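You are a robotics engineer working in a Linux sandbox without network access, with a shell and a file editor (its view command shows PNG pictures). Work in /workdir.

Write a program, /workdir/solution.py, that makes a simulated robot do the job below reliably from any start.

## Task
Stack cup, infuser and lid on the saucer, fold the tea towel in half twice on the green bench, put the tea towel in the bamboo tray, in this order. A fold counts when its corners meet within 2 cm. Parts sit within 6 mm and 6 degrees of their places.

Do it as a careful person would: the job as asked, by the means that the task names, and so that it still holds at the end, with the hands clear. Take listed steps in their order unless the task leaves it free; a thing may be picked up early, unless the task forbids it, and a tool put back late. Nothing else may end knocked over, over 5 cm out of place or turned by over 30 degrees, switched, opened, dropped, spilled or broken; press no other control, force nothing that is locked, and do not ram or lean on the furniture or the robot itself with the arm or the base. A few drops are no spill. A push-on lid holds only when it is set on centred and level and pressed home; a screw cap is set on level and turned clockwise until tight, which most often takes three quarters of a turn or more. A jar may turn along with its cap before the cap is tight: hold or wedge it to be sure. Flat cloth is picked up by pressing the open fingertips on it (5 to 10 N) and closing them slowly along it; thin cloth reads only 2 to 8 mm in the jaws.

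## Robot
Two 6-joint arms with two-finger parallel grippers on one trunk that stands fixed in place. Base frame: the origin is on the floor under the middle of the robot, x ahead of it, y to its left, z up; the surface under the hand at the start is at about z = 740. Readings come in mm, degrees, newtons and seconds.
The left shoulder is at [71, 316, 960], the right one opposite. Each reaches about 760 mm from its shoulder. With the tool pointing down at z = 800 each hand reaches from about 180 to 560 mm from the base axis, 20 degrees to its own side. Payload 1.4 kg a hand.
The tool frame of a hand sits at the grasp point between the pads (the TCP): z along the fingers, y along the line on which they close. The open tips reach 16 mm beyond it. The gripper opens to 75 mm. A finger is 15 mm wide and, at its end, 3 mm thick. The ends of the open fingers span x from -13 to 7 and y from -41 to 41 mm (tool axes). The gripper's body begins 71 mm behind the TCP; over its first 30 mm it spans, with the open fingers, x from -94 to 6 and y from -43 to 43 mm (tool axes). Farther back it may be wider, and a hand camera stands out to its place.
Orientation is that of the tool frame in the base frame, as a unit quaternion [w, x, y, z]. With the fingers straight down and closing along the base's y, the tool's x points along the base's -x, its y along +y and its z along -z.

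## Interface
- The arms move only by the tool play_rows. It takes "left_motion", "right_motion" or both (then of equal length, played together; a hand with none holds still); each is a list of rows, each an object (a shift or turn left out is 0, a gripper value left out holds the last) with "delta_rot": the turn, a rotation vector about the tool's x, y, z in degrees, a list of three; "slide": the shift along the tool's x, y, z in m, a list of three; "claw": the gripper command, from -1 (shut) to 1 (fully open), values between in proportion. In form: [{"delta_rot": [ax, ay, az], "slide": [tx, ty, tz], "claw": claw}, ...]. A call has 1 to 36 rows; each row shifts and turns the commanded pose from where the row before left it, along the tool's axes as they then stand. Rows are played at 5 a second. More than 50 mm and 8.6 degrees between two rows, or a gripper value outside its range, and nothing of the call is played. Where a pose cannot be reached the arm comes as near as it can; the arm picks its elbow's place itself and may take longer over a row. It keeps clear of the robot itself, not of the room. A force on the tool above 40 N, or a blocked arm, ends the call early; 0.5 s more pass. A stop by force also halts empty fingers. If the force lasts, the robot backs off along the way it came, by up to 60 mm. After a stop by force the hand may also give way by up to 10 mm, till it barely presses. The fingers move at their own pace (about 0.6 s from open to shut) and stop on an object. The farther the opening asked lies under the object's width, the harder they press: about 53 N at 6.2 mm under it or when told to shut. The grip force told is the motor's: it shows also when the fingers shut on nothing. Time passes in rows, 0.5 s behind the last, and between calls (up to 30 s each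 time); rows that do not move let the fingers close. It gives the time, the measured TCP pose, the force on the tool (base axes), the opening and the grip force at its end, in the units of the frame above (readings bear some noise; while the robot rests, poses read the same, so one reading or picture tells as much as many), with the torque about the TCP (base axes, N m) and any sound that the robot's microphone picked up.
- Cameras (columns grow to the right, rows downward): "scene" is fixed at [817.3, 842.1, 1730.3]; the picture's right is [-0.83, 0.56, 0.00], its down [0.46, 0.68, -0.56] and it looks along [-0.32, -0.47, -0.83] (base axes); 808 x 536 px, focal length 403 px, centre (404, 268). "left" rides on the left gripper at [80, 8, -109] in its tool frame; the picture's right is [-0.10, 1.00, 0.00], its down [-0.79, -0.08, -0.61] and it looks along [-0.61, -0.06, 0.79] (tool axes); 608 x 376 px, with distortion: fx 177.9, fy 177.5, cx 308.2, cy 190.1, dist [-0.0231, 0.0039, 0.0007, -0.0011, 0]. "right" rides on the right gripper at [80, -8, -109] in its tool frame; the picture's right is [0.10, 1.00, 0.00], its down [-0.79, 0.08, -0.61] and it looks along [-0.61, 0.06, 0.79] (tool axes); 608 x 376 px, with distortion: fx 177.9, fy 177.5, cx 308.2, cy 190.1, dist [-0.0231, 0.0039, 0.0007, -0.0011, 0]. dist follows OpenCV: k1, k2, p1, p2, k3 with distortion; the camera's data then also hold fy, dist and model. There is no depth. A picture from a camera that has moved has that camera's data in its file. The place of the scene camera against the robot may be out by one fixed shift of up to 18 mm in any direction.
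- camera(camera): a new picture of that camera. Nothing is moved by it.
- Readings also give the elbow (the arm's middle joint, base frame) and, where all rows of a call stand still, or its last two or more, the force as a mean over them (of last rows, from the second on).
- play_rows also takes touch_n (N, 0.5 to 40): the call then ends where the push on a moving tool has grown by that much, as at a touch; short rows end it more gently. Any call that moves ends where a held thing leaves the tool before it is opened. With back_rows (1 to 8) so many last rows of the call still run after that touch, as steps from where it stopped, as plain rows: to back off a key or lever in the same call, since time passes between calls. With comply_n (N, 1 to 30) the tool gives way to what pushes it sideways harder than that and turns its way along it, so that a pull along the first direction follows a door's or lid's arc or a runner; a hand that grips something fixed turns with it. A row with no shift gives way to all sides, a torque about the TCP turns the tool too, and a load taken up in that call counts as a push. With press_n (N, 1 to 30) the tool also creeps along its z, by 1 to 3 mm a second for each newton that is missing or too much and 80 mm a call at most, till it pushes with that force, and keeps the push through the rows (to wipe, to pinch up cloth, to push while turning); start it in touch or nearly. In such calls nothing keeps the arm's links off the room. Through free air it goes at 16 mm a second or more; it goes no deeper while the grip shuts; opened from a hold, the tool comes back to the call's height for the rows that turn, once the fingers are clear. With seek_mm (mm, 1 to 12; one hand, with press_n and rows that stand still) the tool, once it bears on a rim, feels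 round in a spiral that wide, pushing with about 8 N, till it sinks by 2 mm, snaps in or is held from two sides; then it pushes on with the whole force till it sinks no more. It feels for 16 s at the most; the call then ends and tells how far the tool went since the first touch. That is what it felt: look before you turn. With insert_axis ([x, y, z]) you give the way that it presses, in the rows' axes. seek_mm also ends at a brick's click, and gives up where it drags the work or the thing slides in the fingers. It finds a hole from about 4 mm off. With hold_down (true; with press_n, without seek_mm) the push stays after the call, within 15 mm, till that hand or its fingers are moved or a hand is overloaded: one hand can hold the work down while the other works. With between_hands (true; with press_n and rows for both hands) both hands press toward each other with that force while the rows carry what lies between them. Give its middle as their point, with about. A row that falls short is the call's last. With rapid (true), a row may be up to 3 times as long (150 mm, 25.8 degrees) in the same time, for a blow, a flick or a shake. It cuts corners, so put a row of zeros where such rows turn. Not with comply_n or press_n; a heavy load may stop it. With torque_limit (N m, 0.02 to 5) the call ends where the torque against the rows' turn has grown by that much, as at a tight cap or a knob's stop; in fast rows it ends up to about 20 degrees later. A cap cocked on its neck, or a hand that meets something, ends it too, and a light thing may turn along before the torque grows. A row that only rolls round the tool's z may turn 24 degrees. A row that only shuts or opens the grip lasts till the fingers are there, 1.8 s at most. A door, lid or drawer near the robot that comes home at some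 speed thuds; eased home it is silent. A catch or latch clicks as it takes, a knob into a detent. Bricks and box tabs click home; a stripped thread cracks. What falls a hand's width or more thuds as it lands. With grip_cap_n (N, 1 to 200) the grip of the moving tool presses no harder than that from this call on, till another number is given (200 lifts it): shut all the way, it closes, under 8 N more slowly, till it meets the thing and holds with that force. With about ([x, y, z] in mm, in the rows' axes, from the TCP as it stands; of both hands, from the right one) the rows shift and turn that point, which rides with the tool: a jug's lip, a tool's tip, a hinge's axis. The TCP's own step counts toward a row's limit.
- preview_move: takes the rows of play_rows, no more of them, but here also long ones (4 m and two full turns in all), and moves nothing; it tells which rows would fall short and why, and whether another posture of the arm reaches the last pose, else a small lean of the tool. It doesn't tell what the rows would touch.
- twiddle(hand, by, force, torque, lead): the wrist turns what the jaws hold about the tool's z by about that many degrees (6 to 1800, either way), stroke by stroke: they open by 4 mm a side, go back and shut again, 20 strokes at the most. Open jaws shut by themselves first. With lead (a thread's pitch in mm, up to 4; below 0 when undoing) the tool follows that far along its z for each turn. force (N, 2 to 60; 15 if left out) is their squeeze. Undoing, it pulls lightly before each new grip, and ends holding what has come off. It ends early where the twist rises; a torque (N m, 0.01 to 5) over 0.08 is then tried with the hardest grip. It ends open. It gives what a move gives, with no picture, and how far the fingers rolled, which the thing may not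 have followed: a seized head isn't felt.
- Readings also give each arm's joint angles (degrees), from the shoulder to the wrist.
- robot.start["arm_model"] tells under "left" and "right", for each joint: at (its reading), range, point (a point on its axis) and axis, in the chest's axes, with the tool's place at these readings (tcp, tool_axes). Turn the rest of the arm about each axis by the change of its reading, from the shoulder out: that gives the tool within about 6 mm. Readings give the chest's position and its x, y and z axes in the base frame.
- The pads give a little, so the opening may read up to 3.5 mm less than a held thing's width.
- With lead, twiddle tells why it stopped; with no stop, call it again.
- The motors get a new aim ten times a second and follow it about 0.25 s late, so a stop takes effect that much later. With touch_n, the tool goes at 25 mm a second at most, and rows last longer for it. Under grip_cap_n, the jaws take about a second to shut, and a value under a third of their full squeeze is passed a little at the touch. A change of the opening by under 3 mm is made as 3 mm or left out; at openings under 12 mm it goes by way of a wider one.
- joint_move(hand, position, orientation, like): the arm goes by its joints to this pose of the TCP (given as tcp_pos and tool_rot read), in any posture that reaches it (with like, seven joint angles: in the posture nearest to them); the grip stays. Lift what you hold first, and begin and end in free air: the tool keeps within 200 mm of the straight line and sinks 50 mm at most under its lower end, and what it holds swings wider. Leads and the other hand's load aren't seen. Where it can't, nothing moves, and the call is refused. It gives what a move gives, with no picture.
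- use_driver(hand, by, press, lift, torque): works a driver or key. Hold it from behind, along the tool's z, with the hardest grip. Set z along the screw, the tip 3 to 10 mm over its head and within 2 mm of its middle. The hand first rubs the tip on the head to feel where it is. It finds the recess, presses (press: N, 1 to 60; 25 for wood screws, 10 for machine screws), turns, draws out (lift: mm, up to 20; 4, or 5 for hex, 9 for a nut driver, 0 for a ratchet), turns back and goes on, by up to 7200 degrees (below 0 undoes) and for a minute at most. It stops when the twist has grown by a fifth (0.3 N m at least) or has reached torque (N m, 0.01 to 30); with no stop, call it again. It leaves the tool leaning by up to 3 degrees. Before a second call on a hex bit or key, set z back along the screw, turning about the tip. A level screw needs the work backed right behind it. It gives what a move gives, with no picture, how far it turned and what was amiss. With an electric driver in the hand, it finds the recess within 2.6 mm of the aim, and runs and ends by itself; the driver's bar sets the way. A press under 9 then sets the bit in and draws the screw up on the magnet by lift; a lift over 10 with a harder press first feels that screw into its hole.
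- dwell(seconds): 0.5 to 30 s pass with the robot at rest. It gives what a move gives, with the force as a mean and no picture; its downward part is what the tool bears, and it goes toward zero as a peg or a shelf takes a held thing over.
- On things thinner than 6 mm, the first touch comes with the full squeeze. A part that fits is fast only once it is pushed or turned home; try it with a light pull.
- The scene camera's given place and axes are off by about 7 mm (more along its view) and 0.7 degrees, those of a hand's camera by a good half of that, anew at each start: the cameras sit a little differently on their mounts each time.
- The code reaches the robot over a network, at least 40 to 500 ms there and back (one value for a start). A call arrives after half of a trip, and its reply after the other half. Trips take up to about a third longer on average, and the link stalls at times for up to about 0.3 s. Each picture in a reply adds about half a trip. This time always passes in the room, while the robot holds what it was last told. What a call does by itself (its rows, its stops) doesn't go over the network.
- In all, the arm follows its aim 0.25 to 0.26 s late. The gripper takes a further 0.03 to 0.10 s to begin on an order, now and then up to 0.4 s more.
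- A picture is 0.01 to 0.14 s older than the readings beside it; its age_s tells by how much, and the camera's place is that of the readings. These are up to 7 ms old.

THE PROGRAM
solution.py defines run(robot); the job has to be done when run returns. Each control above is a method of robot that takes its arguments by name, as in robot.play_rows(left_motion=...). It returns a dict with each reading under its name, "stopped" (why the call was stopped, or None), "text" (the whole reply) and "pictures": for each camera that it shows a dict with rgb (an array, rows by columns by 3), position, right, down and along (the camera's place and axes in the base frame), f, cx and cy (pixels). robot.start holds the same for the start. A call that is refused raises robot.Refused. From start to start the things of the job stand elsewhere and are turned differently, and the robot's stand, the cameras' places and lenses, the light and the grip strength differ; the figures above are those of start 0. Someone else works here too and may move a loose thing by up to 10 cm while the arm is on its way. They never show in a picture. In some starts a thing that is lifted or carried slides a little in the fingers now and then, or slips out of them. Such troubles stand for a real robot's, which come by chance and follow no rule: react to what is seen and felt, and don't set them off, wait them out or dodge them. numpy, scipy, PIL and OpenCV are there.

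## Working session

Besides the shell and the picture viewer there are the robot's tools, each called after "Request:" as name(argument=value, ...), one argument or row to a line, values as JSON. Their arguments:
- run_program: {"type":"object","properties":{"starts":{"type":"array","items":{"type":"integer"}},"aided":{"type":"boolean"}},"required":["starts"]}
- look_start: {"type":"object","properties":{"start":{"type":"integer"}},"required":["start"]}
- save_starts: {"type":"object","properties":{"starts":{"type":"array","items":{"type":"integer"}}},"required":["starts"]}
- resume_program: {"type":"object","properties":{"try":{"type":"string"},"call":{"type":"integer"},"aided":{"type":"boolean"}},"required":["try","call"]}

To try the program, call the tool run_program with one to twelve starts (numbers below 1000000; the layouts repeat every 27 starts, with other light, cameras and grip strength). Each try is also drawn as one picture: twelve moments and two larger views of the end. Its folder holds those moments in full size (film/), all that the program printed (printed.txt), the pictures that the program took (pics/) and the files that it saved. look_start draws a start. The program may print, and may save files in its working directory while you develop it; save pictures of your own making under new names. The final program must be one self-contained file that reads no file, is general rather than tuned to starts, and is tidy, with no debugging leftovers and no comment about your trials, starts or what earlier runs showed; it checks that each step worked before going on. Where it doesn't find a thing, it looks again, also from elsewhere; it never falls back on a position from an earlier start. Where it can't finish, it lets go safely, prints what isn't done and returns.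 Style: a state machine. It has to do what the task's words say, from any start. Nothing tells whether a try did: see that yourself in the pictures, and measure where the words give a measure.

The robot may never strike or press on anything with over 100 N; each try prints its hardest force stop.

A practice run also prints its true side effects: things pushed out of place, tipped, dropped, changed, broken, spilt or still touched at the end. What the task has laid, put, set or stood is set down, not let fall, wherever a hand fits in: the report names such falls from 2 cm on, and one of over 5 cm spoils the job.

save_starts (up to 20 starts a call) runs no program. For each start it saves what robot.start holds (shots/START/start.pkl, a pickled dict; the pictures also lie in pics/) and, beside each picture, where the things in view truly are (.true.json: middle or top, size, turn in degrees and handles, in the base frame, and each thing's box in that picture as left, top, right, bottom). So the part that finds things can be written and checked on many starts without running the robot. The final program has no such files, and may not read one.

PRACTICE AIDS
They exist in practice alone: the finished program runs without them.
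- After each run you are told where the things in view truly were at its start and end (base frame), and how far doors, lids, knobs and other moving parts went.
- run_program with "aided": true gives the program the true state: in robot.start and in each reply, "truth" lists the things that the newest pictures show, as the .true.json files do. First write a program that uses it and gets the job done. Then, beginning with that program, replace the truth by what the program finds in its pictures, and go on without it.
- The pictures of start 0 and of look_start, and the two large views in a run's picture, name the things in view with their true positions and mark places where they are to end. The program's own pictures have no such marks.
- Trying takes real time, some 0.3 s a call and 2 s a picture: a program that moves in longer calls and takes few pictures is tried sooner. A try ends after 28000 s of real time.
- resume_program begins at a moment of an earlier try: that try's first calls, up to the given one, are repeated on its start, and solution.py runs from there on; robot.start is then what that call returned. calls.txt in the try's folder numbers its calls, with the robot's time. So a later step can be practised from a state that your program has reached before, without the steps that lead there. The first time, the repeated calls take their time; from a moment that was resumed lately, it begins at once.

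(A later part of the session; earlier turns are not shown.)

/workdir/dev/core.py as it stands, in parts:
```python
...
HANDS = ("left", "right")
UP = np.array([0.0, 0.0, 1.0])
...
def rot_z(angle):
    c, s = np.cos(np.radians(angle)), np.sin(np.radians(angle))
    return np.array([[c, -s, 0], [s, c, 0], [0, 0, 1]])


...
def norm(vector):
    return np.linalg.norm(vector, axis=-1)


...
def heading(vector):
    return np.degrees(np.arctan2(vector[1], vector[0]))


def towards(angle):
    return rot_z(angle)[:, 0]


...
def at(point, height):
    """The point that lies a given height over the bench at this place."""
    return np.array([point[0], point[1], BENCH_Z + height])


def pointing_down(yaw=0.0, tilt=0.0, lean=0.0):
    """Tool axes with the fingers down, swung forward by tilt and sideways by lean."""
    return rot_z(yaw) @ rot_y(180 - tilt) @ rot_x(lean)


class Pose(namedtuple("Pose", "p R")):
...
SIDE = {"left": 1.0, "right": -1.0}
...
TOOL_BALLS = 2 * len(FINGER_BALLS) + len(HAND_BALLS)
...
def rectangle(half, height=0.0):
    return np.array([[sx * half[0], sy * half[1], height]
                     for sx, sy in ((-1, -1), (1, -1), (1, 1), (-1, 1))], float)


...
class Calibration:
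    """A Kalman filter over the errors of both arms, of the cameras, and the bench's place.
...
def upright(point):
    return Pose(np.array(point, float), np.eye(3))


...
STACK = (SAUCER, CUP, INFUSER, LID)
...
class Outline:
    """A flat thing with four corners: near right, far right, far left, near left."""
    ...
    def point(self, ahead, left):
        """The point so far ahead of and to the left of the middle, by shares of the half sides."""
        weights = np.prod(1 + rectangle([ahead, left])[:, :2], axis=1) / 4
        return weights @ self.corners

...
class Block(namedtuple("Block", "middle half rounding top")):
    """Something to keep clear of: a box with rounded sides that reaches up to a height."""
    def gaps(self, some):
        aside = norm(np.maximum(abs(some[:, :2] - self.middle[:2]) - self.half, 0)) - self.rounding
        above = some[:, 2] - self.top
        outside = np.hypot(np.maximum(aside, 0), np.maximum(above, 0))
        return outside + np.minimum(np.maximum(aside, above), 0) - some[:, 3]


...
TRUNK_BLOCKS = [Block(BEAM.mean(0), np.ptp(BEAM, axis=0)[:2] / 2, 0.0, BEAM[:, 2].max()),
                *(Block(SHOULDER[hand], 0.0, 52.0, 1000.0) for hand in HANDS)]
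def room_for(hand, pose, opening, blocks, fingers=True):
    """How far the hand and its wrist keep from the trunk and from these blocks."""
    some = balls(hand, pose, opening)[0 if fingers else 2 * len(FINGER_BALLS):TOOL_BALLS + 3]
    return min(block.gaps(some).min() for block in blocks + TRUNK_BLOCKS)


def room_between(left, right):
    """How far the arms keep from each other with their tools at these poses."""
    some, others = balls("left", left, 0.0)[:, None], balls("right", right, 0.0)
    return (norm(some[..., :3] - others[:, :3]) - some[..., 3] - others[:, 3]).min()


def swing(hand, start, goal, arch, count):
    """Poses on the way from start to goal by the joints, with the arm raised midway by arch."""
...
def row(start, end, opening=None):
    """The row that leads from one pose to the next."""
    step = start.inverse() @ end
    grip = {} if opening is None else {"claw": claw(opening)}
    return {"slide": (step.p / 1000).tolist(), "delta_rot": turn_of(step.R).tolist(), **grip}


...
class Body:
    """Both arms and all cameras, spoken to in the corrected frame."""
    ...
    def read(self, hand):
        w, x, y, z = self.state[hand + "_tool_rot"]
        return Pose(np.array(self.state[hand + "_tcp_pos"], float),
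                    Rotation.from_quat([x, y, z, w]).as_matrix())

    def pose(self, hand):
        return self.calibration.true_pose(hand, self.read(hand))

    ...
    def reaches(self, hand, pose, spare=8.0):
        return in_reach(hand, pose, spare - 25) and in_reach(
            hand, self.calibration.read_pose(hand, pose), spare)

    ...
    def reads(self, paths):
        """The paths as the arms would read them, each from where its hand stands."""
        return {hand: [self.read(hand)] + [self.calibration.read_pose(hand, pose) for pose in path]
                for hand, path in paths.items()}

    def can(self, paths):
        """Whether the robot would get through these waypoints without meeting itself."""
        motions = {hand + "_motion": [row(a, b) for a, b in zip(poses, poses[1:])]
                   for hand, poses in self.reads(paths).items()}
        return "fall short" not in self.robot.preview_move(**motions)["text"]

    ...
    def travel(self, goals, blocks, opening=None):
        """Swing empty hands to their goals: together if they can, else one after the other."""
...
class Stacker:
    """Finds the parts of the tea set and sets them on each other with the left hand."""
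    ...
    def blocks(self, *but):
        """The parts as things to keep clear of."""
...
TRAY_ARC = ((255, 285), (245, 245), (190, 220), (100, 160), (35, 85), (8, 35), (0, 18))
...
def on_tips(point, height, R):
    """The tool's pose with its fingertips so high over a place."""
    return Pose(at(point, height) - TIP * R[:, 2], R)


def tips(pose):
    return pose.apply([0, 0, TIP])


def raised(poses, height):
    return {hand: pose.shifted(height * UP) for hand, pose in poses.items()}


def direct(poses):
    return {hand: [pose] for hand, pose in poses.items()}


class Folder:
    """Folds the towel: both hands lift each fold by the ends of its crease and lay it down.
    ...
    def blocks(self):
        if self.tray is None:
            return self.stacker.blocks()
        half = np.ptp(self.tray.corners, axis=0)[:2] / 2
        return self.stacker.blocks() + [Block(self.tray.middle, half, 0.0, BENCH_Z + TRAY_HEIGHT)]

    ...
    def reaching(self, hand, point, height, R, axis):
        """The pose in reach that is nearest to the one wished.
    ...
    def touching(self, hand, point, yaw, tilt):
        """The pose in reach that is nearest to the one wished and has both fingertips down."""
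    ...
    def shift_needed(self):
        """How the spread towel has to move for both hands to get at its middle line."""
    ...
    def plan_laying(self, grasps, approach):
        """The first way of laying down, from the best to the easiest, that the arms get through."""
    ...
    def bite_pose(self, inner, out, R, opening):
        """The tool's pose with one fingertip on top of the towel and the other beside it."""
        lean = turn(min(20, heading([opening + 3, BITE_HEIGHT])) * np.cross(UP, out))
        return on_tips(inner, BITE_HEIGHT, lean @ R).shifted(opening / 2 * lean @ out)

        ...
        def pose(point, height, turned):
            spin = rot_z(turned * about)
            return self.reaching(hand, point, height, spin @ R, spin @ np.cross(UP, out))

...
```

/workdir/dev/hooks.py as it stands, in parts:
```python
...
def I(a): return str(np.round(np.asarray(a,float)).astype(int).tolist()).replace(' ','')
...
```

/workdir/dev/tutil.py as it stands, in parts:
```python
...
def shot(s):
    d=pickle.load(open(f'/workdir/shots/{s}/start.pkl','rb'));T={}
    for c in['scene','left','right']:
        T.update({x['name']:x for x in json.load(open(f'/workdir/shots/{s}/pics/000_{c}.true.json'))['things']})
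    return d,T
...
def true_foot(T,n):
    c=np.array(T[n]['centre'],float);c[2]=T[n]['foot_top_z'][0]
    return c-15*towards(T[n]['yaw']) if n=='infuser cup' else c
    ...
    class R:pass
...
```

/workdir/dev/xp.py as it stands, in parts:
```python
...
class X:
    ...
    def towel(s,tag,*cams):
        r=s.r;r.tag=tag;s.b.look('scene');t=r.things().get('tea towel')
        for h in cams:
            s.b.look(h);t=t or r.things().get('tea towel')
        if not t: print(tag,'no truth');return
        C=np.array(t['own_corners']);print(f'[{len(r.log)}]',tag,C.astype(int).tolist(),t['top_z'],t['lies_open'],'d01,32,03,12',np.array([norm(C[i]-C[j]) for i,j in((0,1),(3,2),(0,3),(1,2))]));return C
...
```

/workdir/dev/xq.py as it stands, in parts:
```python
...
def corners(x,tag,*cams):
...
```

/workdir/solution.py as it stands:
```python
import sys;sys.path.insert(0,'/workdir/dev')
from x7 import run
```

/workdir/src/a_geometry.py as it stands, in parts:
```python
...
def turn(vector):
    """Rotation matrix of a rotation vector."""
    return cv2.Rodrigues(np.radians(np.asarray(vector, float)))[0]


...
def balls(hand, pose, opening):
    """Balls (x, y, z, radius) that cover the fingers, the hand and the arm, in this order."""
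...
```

```bash
cd /workdir; cat > dev/plan3.py <<'E'
import sys;sys.path.insert(0,'/workdir/dev')
from tutil import *
import core
from hooks import I
L=[]
core.note=lambda *a:L.append(a)
def plan(s,body,real=False):
    d,T=shot(s);b=np.array(T['green bench']['top'],float)
    keep=body.calibration;body.calibration=Calibration(b[:2]);st=Stacker(body);f=Folder(body,st)
    p=true_foot(T,'saucer')
    for part in STACK: st.where[part]=upright(at(p,part.seat))
    st.handle=90
    C=np.array(T['tea towel']['own_corners'],float);C[:,2]=740;f.towel=Outline(C);f.tray=Outline(rectangle([150,112.5])+b+[-150,-370,0]);f.size=np.array([314,456.])
    sh=f.shift_needed();f.towel=Outline(C+sh);o=f'{s} b{I(b[:2])} sh{I(sh[:2])}'
    try:
      for k in (0,1):
        f.folds=k;L.clear();t=f.towel
        if k==0:
            share=1-70/314;P={h:f.touching(h,t.point(a*share,-35/456),t.yaw,tl) for h,a,tl in zip(HANDS,(-1,1),(25,32))}
            H={h:f.reaching(h,tips(q)+[0,45*SIDE[h],0],85,q.R,towards(0)) for h,q in P.items()}
        else: P={"left":f.touching("left",t.point(0,1),t.yaw-90,22),"right":f.touching("right",t.point(0,-1),t.yaw+90,28)};H=raised(P,50)
        o+=f" | skew {I([l[2:] for l in L if l[0]=='skew'])} room {min(room_for(h,P[h],48,f.blocks()) for h in HANDS):.0f} mut {room_between(*P.values()):.0f}"
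        ap={h:swing(h,body.pose(h),H[h],6,6)+[P[h]] for h in HANDS} if real else direct(P)
        if real and not body.can(ap): o+=' PINCH-NO '+body.robot.preview_move(**{h+'_motion':[row(a,c) for a,c in zip(q,q[1:])] for h,q in body.reads(ap).items()})['text'][:150]
        paths=f.plan_laying(P,ap);e=L[-1];o+=f" end{I(e[1][:2])} {e[2]['left']} L{I(e[3][2::2])} R{I(e[4][2::2])} mut {min(room_between(a,c) for a,c in zip(*paths.values())):.0f}"
        e=sum(tips(paths[h][-1]) for h in HANDS)/2
        f.towel=Outline(rectangle([156,112])+at(e+[0,-108,0],0)) if k==0 else Outline(rectangle([78,113])+at(e+[70,0,0],0))
      f.folds=2;L.clear();out=f.diagonal;R=f.touching('right',f.towel.corners[1],heading(out)+90,0).R;inner=f.towel.corners[1]-48*out
      o+=f" | bite {I(L[-1][2:])} {[int(body.reaches('right',f.bite_pose(inner,out,R,w))) for w in (64,6)]} room {room_for('right',f.bite_pose(inner,out,R,64),64,f.blocks()):.0f}"
      way=rot_z(-90)@out;end=f.tray.middle+(norm(f.size)/4-50)*way
      A=[f.reaching('right',end-s_*way,h,rot_z(-90)@R,np.cross(UP,way)) for s_,h in TRAY_ARC];o+=f" tray {I([np.degrees(np.arccos(-a.R[2,2])) for a in A][::2])} room {min(room_for('right',a,10,[]) for a in A):.0f}"
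    except Trouble as e: o+=f' TROUBLE {e}'
    body.calibration=keep;print(o)
def run(robot):
    b=Body(robot);b.travel({h:Pose(np.array([330,-30+220.*SIDE[h],970]),pointing_down(-10*SIDE[h])) for h in HANDS},[],48)
    for s in eval(open('/workdir/dev/queue.txt').read()): plan(s,b,True)
if __name__=='__main__':
    body=Body.__new__(Body);body.calibration=None;body.can=lambda P:min(room_between(a,c) for a,c in zip(*P.values()))>-20
    for s in (map(int,sys.argv[1].split(',')) if len(sys.argv)>1 else range(27)): plan(s,body)
E
python3 dev/plan3.py
```

```text
0 b[595,50] sh[36,0] | skew [[0,0],[2,0]] room 14 mut 1 end[451,58] 30 L[27,27,27,27,0] R[-8,-8,-8,-8,0] mut -9 | skew [[0,0],[0,0]] room 3 mut 125 TROUBLE the arms would be in each other's way
1 b[495,-50] sh[121,0] | skew [[0,0],[0,0]] room 15 mut 20 end[451,40] 30 L[27,27,27,27,0] R[-8,-8,-8,-8,0] mut -5 | skew [[0,0],[0,0]] room 28 mut 125 end[339,-90] 0 L[11,15,37,37] R[4,14,35,28] mut 127 | bite [0,0] [1, 1] room 73 tray [20,4,0,0] room 41
2 b[545,50] sh[34,-10] | skew [[0,0],[2,0]] room 15 mut -6 end[451,58] 30 L[27,27,27,27,0] R[-8,-8,-8,-8,0] mut -9 | skew [[0,0],[0,0]] room 3 mut 125 TROUBLE the arms would be in each other's way
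3 b[545,0] sh[0,0] | skew [[0,0],[0,0]] room 29 mut -10 end[451,40] 30 L[27,27,27,27,0] R[-8,-8,-8,-8,0] mut -17 | skew [[0,0],[0,0]] room 28 mut 125 end[339,-90] 0 L[11,15,37,37] R[4,14,35,28] mut 127 | bite [0,0] [1, 1] room 22 tray [24,8,0,0] room 89
4 b[545,-200] sh[73,31] | skew [[6,0],[0,0]] room 7 mut 20 end[471,-53] 30 L[35,25,25,25,0] R[-8,-8,-8,-8,0] mut -19 | skew [[0,0],[0,0]] room 24 mut 125 end[339,-183] 0 L[26,15,37,37] R[7,14,35,31] mut 127 | bite [0,0] [1, 1] room 125 tray [48,20,0,0] room 133
5 b[595,50] sh[30,-14] | skew [[0,0],[4,0]] room 17 mut -14 TROUBLE the arms would be in each other's way
6 b[545,-50] sh[28,0] | skew [[0,0],[0,0]] room 15 mut 20 end[451,40] 30 L[27,27,27,27,0] R[-8,-8,-8,-8,0] mut -5 | skew [[0,0],[0,0]] room 28 mut 125 end[339,-90] 0 L[11,15,37,37] R[4,14,35,28] mut 127 | bite [0,0] [1, 1] room 70 tray [28,8,0,0] room 89
7 b[545,50] sh[0,0] | skew [[0,0],[4,0]] room 13 mut -14 TROUBLE the arms would be in each other's way
8 b[545,-50] sh[60,-26] | skew [[0,0],[0,0]] room 14 mut 22 end[451,40] 30 L[27,27,27,27,0] R[-8,-8,-8,-8,0] mut -5 | skew [[0,0],[0,0]] room 28 mut 125 end[339,-90] 0 L[11,15,37,37] R[4,14,35,28] mut 127 | bite [0,0] [1, 1] room 70 tray [28,8,0,0] room 89
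9 b[495,0] sh[107,-9] | skew [[0,0],[0,0]] room 15 mut 6 end[451,40] 30 L[27,27,27,27,0] R[-8,-8,-8,-8,0] mut -9 | skew [[0,0],[0,0]] room 28 mut 125 end[339,-90] 0 L[11,15,37,37] R[4,14,35,28] mut 127 | bite [0,0] [1, 1] room 28 tray [20,0,0,0] room 41
10 b[595,0] sh[0,0] | skew [[0,0],[0,0]] room 2 mut 10 end[451,40] 30 L[27,27,27,27,0] R[-8,-8,-8,-8,0] mut -9 | skew [[0,0],[0,0]] room 28 mut 125 end[339,-90] 0 L[11,15,37,37] R[4,14,35,28] mut 127 | bite [0,0] [1, 1] room 22 tray [36,16,0,0] room 139
11 b[495,-50] sh[122,0] | skew [[0,0],[0,0]] room 15 mut 12 end[451,40] 30 L[27,27,27,27,0] R[-8,-8,-8,-8,0] mut -5 | skew [[0,0],[0,0]] room 28 mut 125 end[339,-90] 0 L[11,15,37,37] R[4,14,35,28] mut 127 | bite [0,0] [1, 1] room 73 tray [20,4,0,0] room 41
12 b[545,-100] sh[68,17] | skew [[0,0],[0,0]] room 15 mut 21 end[451,40] 30 L[27,27,27,27,0] R[-8,-8,-8,-8,0] mut -5 | skew [[0,0],[0,0]] room 30 mut 125 end[339,-90] 0 L[11,15,37,37] R[4,14,35,28] mut 127 | bite [0,0] [1, 1] room 119 tray [32,12,0,0] room 90
13 b[595,-50] sh[-50,0] | skew [[0,0],[0,0]] room 2 mut 15 end[451,40] 30 L[27,27,27,27,0] R[-8,-8,-8,-8,0] mut -5 | skew [[0,0],[0,0]] room 28 mut 125 end[339,-90] 0 L[11,15,37,37] R[4,14,35,28] mut 127 | bite [0,0] [1, 1] room 70 tray [36,16,0,0] room 139
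14 b[595,0] sh[41,0] | skew [[0,0],[0,0]] room 15 mut 8 end[451,40] 30 L[27,27,27,27,0] R[-8,-8,-8,-8,0] mut -6 | skew [[0,0],[0,0]] room 28 mut 125 end[339,-90] 0 L[11,15,37,37] R[4,14,35,28] mut 127 | bite [0,0] [1, 1] room 22 tray [36,16,0,0] room 139
15 b[495,-50] sh[116,0] | skew [[0,0],[0,0]] room 17 mut 11 end[451,40] 30 L[27,27,27,27,0] R[-8,-8,-8,-8,0] mut -10 | skew [[0,0],[0,0]] room 28 mut 125 end[339,-90] 0 L[11,15,37,37] R[4,14,35,28] mut 127 | bite [0,0] [1, 1] room 73 tray [20,4,0,0] room 41
16 b[595,0] sh[-65,0] | skew [[0,0],[0,0]] room -0 mut 19 TROUBLE the arms would be in each other's way
17 b[545,0] sh[80,0] | skew [[0,0],[0,0]] room 16 mut 7 end[451,40] 30 L[27,27,27,27,0] R[-8,-8,-8,-8,0] mut -10 | skew [[0,0],[0,0]] room 28 mut 125 end[339,-90] 0 L[11,15,37,37] R[4,14,35,28] mut 127 | bite [0,0] [1, 1] room 22 tray [24,8,0,0] room 89
18 b[545,-100] sh[60,14] | skew [[0,0],[0,0]] room 16 mut 15 end[451,28] 30 L[27,27,27,27,0] R[-8,-8,-8,-8,0] mut -3 | skew [[0,0],[0,0]] room 24 mut 125 end[339,-102] 0 L[15,15,37,37] R[4,14,35,28] mut 127 | bite [0,0] [1, 1] room 107 tray [32,12,0,0] room 90
19 b[545,-50] sh[82,0] | skew [[0,0],[0,0]] room 15 mut 21 end[451,40] 30 L[27,27,27,27,0] R[-8,-8,-8,-8,0] mut -5 | skew [[0,0],[0,0]] room 28 mut 125 end[339,-90] 0 L[11,15,37,37] R[4,14,35,28] mut 127 | bite [0,0] [1, 1] room 70 tray [28,8,0,0] room 89
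20 b[495,-50] sh[80,-4] | skew [[0,0],[0,0]] room 14 mut 20 end[451,40] 30 L[27,27,27,27,0] R[-8,-8,-8,-8,0] mut -6 | skew [[0,0],[0,0]] room 28 mut 125 end[339,-90] 0 L[11,15,37,37] R[4,14,35,28] mut 127 | bite [0,0] [1, 1] room 73 tray [20,4,0,0] room 41
21 b[595,-100] sh[0,0] | skew [[0,0],[0,0]] room 17 mut 22 end[451,40] 30 L[27,27,27,27,0] R[-8,-8,-8,-8,0] mut -5 | skew [[0,0],[0,0]] room 30 mut 125 end[339,-90] 0 L[11,15,37,37] R[4,14,35,28] mut 127 | bite [0,0] [1, 1] room 119 tray [44,24,0,0] room 139
22 b[545,0] sh[0,0] | skew [[0,0],[0,0]] room 20 mut 32 end[451,40] 30 L[27,27,27,27,0] R[-8,-8,-8,-8,0] mut -5 | skew [[0,0],[0,0]] room 28 mut 125 end[339,-90] 0 L[11,15,37,37] R[4,14,35,28] mut 127 | bite [0,0] [1, 1] room 22 tray [24,8,0,0] room 89
23 b[645,-150] sh[-52,16] | skew [[0,0],[0,0]] room 15 mut 17 end[467,-13] 30 L[30,27,27,27,0] R[-8,-8,-8,-8,0] mut -5 | skew [[0,0],[0,0]] room 29 mut 125 end[355,-143] 0 L[22,15,37,37] R[7,14,35,35] mut 127 | bite [0,0] [1, 1] room 116 tray [56,48,0,0] room 196
24 b[595,-100] sh[0,0] | skew [[0,0],[0,0]] room 2 mut 30 end[451,40] 30 L[27,27,27,27,0] R[-8,-8,-8,-8,0] mut -5 | skew [[0,0],[0,0]] room 30 mut 125 end[339,-90] 0 L[11,15,37,37] R[4,14,35,28] mut 127 | bite [0,0] [1, 1] room 119 tray [44,24,0,0] room 139
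25 b[545,-50] sh[70,-14] | skew [[0,0],[0,0]] room 16 mut 15 end[451,40] 30 L[27,27,27,27,0] R[-8,-8,-8,-8,0] mut -5 | skew [[0,0],[0,0]] room 28 mut 125 end[339,-90] 0 L[11,15,37,37] R[4,14,35,28] mut 127 | bite [0,0] [1, 1] room 70 tray [28,8,0,0] room 89
26 b[495,-100] sh[122,20] | skew [[0,0],[0,0]] room 15 mut 27 end[451,40] 30 L[27,27,27,27,0] R[-8,-8,-8,-8,0] mut -6 | skew [[0,0],[0,0]] room 30 mut 125 end[339,-90] 0 L[11,15,37,37] R[4,14,35,28] mut 127 | bite [0,0] [1, 1] room 121 tray [24,4,0,0] room 41
```

```bash
cd /workdir; python3 - <<'E'
import sys;sys.path.insert(0,'dev')
from tutil import *
T=Block(np.array([445,-320.]),np.array([150,112.5]),0,770)
for P in (on_tips([451,-162],0,pointing_down(90,28)),on_tips([339,-162],6,turn([0,-35,0])@pointing_down(90,28))):
    B=balls('right',P,48)[:TOOL_BALLS+3];print(np.c_[B,T.gaps(B)].round()[T.gaps(B)<25])
E
echo "[0,5,7,3,17,1,4,23,16,22]" > dev/queue.txt; sed -i 's/from x7/from plan3/' solution.py
```

```text
[[ 417. -171.  794.   22.   22.]
 [ 485. -171.  794.   22.   22.]]
[[ 280. -171.  771.   22.   18.]
 [ 267. -172.  787.   26.   22.]
 [ 294. -303.  810.   20.   20.]]
```

Request:
run_program(
  starts=[17],
  aided=true,
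)

```text
start 17: the program ran to its end; ended at 15 s after 46 calls; force stops 0; side effects: none; picture: runs/105_start17/film.png
truly, at the start (base frame, mm): saucer middle [460.0, 343.0, 748.0], turned -80.0 degrees; infuser cup middle [242.0, 377.0, 776.0], turned 62.0 degrees; steel infuser middle [599.0, 383.0, 769.0], turned 141.0 degrees; cup lid middle [731.0, 358.0, 755.0], turned 56.0 degrees; tea towel middle [378.0, -3.0, 741.0], its own corners [[230.0, -234.0, 741.0], [540.0, -228.0, 741.0], [529.0, 230.0, 741.0], [215.0, 221.0, 743.0]], 99% lying open; green bench top [545.0, 0.0, 740.0], turned -90.0 degrees; linen tray top [395.0, -370.0, 745.0], turned -90.0 degrees; bamboo tray middle [395.0, -370.0, 755.0], turned -90.0 degrees
truly, at the end (base frame, mm): saucer middle [460.0, 343.0, 748.0], turned -80.0 degrees; infuser cup middle [242.0, 377.0, 776.0], turned 62.0 degrees; steel infuser middle [599.0, 383.0, 769.0], turned 141.0 degrees; cup lid middle [731.0, 358.0, 755.0], turned 56.0 degrees; tea towel middle [378.0, -3.0, 741.0], its own corners [[230.0, -234.0, 741.0], [540.0, -228.0, 741.0], [529.0, 230.0, 741.0], [215.0, 221.0, 743.0]], 99% lying open; green bench top [545.0, 0.0, 740.0], turned -90.0 degrees; linen tray top [395.0, -370.0, 745.0], turned -90.0 degrees; bamboo tray middle [395.0, -370.0, 755.0], turned -90.0 degrees
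0 b[595,50] sh[36,0] | skew [[0,0],[2,0]] room 14 mut 1 end[451,58] 15 L[17,14,14,14,0] R[-4,-4,-4,-4,0] mut -24 | skew [[0,0],[0,0]] room 3 mut 125 TROUBLE the arms would be in each other's way
5 b[595,50] sh[30,-14] | skew [[0,0],[4,0]] room 17 mut -14 end[451,58] 15 L[17,14,14,14,0] R[-4,-4,-4,-4,0] mut -25 | skew [[0,0],[0,0]] room 3 mut 125 TROUBLE the arms would be in each other's way
7 b[545,50] sh[0,0] | skew [[0,0],[4,0]] room 13 mut -14 end[451,58] 15 L[17,14,14,14,0] R[-4,-4,-4,-4,0] mut -25 | skew [[0,0],[0,0]] room 3 mut 125 TROUBLE the arms would be in each other's way
3 b[545,0] sh[0,0] | skew [[0,0],[0,0]] room 29 mut -10 end[451,40] 15 L[21,14,14,14,0] R[-4,-4,-4,-4,0] mut -26 | skew [[0,0],[0,0]] room 28 mut 125 end[339,-90] 0 L[11,15,37,37] R[4,14,35,28] mut 127 | bite [0,0] [1, 1] room 22 tray [24,8,0,0] room 89
17 b[545,0] sh[80,0] | skew [[0,0],[0,0]] room 16 mut 7 end[451,40] 15 L[21,14,14,14,0] R[-4,-4,-4,-4,0] mut -27 | skew [[0,0],[0,0]] room 28 mut 125 end[339,-90] 0 L[11,15,37,37] R[4,14,35,28] mut 127 | bite [0,0] [1, 1] room 22 tray [24,8,0,0] room 89
1 b[495,-50] sh[121,0] | skew [[0,0],[0,0]] room 15 mut 20 end[451,40] 15 L[21,14,14,14,0] R[-4,-4,-4,-4,0] mut -27 | skew [[0,0],[0,0]] room 28 mut 125 end[339,-90] 0 L[11,15,37,37] R[4,14,35,28] mut 127 | bite [0,0] [1, 1] room 73 tray [20,4,0,0] room 41
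4 b[545,-200] sh[73,31] | skew [[6,0],[0,0]] room 7 mut 20 end[491,-53] 42 L[35,35,35,35,0] R[-12,-12,-12,-12,0] mut -12 | skew [[4,0],[0,0]] room 29 mut 134 end[339,-183] 0 L[21,14,35,35] R[7,14,35,31] mut 136 | bite [0,0] [1, 1] room 125 tray [48,20,0,0] room 133
23 b[645,-150] sh[-52,16] | skew [[0,0],[0,0]] room 15 mut 17 end[467,-13] 15 L[31,17,17,14,0] R[-4,-4,-4,-4,0] mut -27 | skew [[0,0],[0,0]] room 29 mut 125 end[355,-143] 0 L[22,15,37,37] R[7,14,35,35] mut 127 | bite [0,0] [1, 1] room 116 tray [56,48,0,0] room 196
16 b[595,0] sh[-65,0] | skew [[0,0],[0,0]] room -0 mut 19 TROUBLE the arms would be in each other's way
22 b[545,0] sh[0,0] | skew [[0,0],[0,0]] room 20 mut 32 end[451,40] 15 L[21,14,14,14,0] R[-4,-4,-4,-4,0] mut -27 | skew [[0,0],[0,0]] room 28 mut 125 end[339,-90] 0 L[11,15,37,37] R[4,14,35,28] mut 127 | bite [0,0] [1, 1] room 22 tray [24,8,0,0] room 89
```

```bash
cd /workdir; python3 - <<'E'
import sys;sys.path.insert(0,'dev')
from plan3 import *
body=Body.__new__(Body);body.calibration=None;body.can=lambda P:min(room_between(a,c) for a,c in zip(*P.values()))>-28
import core
o=core.room_for
def rf(h,p,op,bl,fingers=True):
    some=balls(h,p,op)[:TOOL_BALLS+3];G=np.array([b.gaps(some) for b in bl+TRUNK_BLOCKS]);i,j=np.unravel_index(G.argmin(),G.shape)
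    if G.min()<4: print(h,I(p.p),'block',i,len(bl),'ball',j,I(some[j]),G.min().round())
    return G.min()
core.room_for=rf;sys.modules['plan3'].room_for=rf
plan(0,body)
E
```

```text
right [451,-192,754] block 5 6 ball 5 [479,-190,769,15] 3.0
right [331,-193,757] block 5 6 ball 2 [299,-194,784,22] -2.0
right [350,-193,757] block 5 6 ball 2 [316,-194,781,22] -4.0
left [309,46,757] block 6 6 ball 17 [200,68,888,40] -2.0
right [312,-193,758] block 5 6 ball 1 [302,-191,770,15] 2.0
right [370,-193,757] block 5 6 ball 2 [336,-194,781,22] -4.0
right [390,-193,757] block 5 6 ball 2 [356,-194,781,22] -4.0
0 b[595,50] sh[36,0] | skew [[0,0],[2,0]] room 14 mut 1 end[451,58] 15 L[17,14,14,14,0] R[-4,-4,-4,-4,0] mut -24 | skew [[0,0],[0,0]] room 3 mut 125 TROUBLE the arms would be in each other's way
```

```bash
cd /workdir; ls; ls src dev; wc -l src/*.py; cat dev/build.py
```

```text
dev
pics
runs
shots
solution.py
src
start0
dev:
__pycache__
build.py
cloth_only.py
core.py
ev.py
fit2.py
fit3.py
fitk.py
g_towel_old.txt
gt.py
gt3.py
hooks.py
lib0.py
plan3.py
queue.txt
rec.py
shape.py
tutil.py
x1.py
x2.py
x3_endover.py
x4.py
x5.py
x6.py
x7.py
xp.py
xq.py
xr.py

src:
a_geometry.py
b_pictures.py
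c_parts.py
d_outlines.py
e_body.py
f_stack.py
g_towel.py
h_job.py
  207 src/a_geometry.py
  382 src/b_pictures.py
  170 src/c_parts.py
  104 src/d_outlines.py
  206 src/e_body.py
  278 src/f_stack.py
  397 src/g_towel.py
  128 src/h_job.py
 1872 total
import glob,sys,re
src=''.join(open(f).read() for f in sorted(glob.glob('/workdir/src/[a-z]_*.py')))
open('/workdir/dev/core.py','w').write(src+'\nfrom hooks import note\n')
if len(sys.argv)>1:
    import ast
    lines=src.split('\n');drop=set()
    for n in ast.walk(ast.parse(src)):
        if isinstance(n,ast.Expr) and isinstance(n.value,ast.Call) and getattr(n.value.func,'id','')=='note': drop|=set(range(n.lineno-1,n.end_lineno))
    open('/workdir/solution.py','w').write('\n'.join(l for i,l in enumerate(lines) if i not in drop))
```

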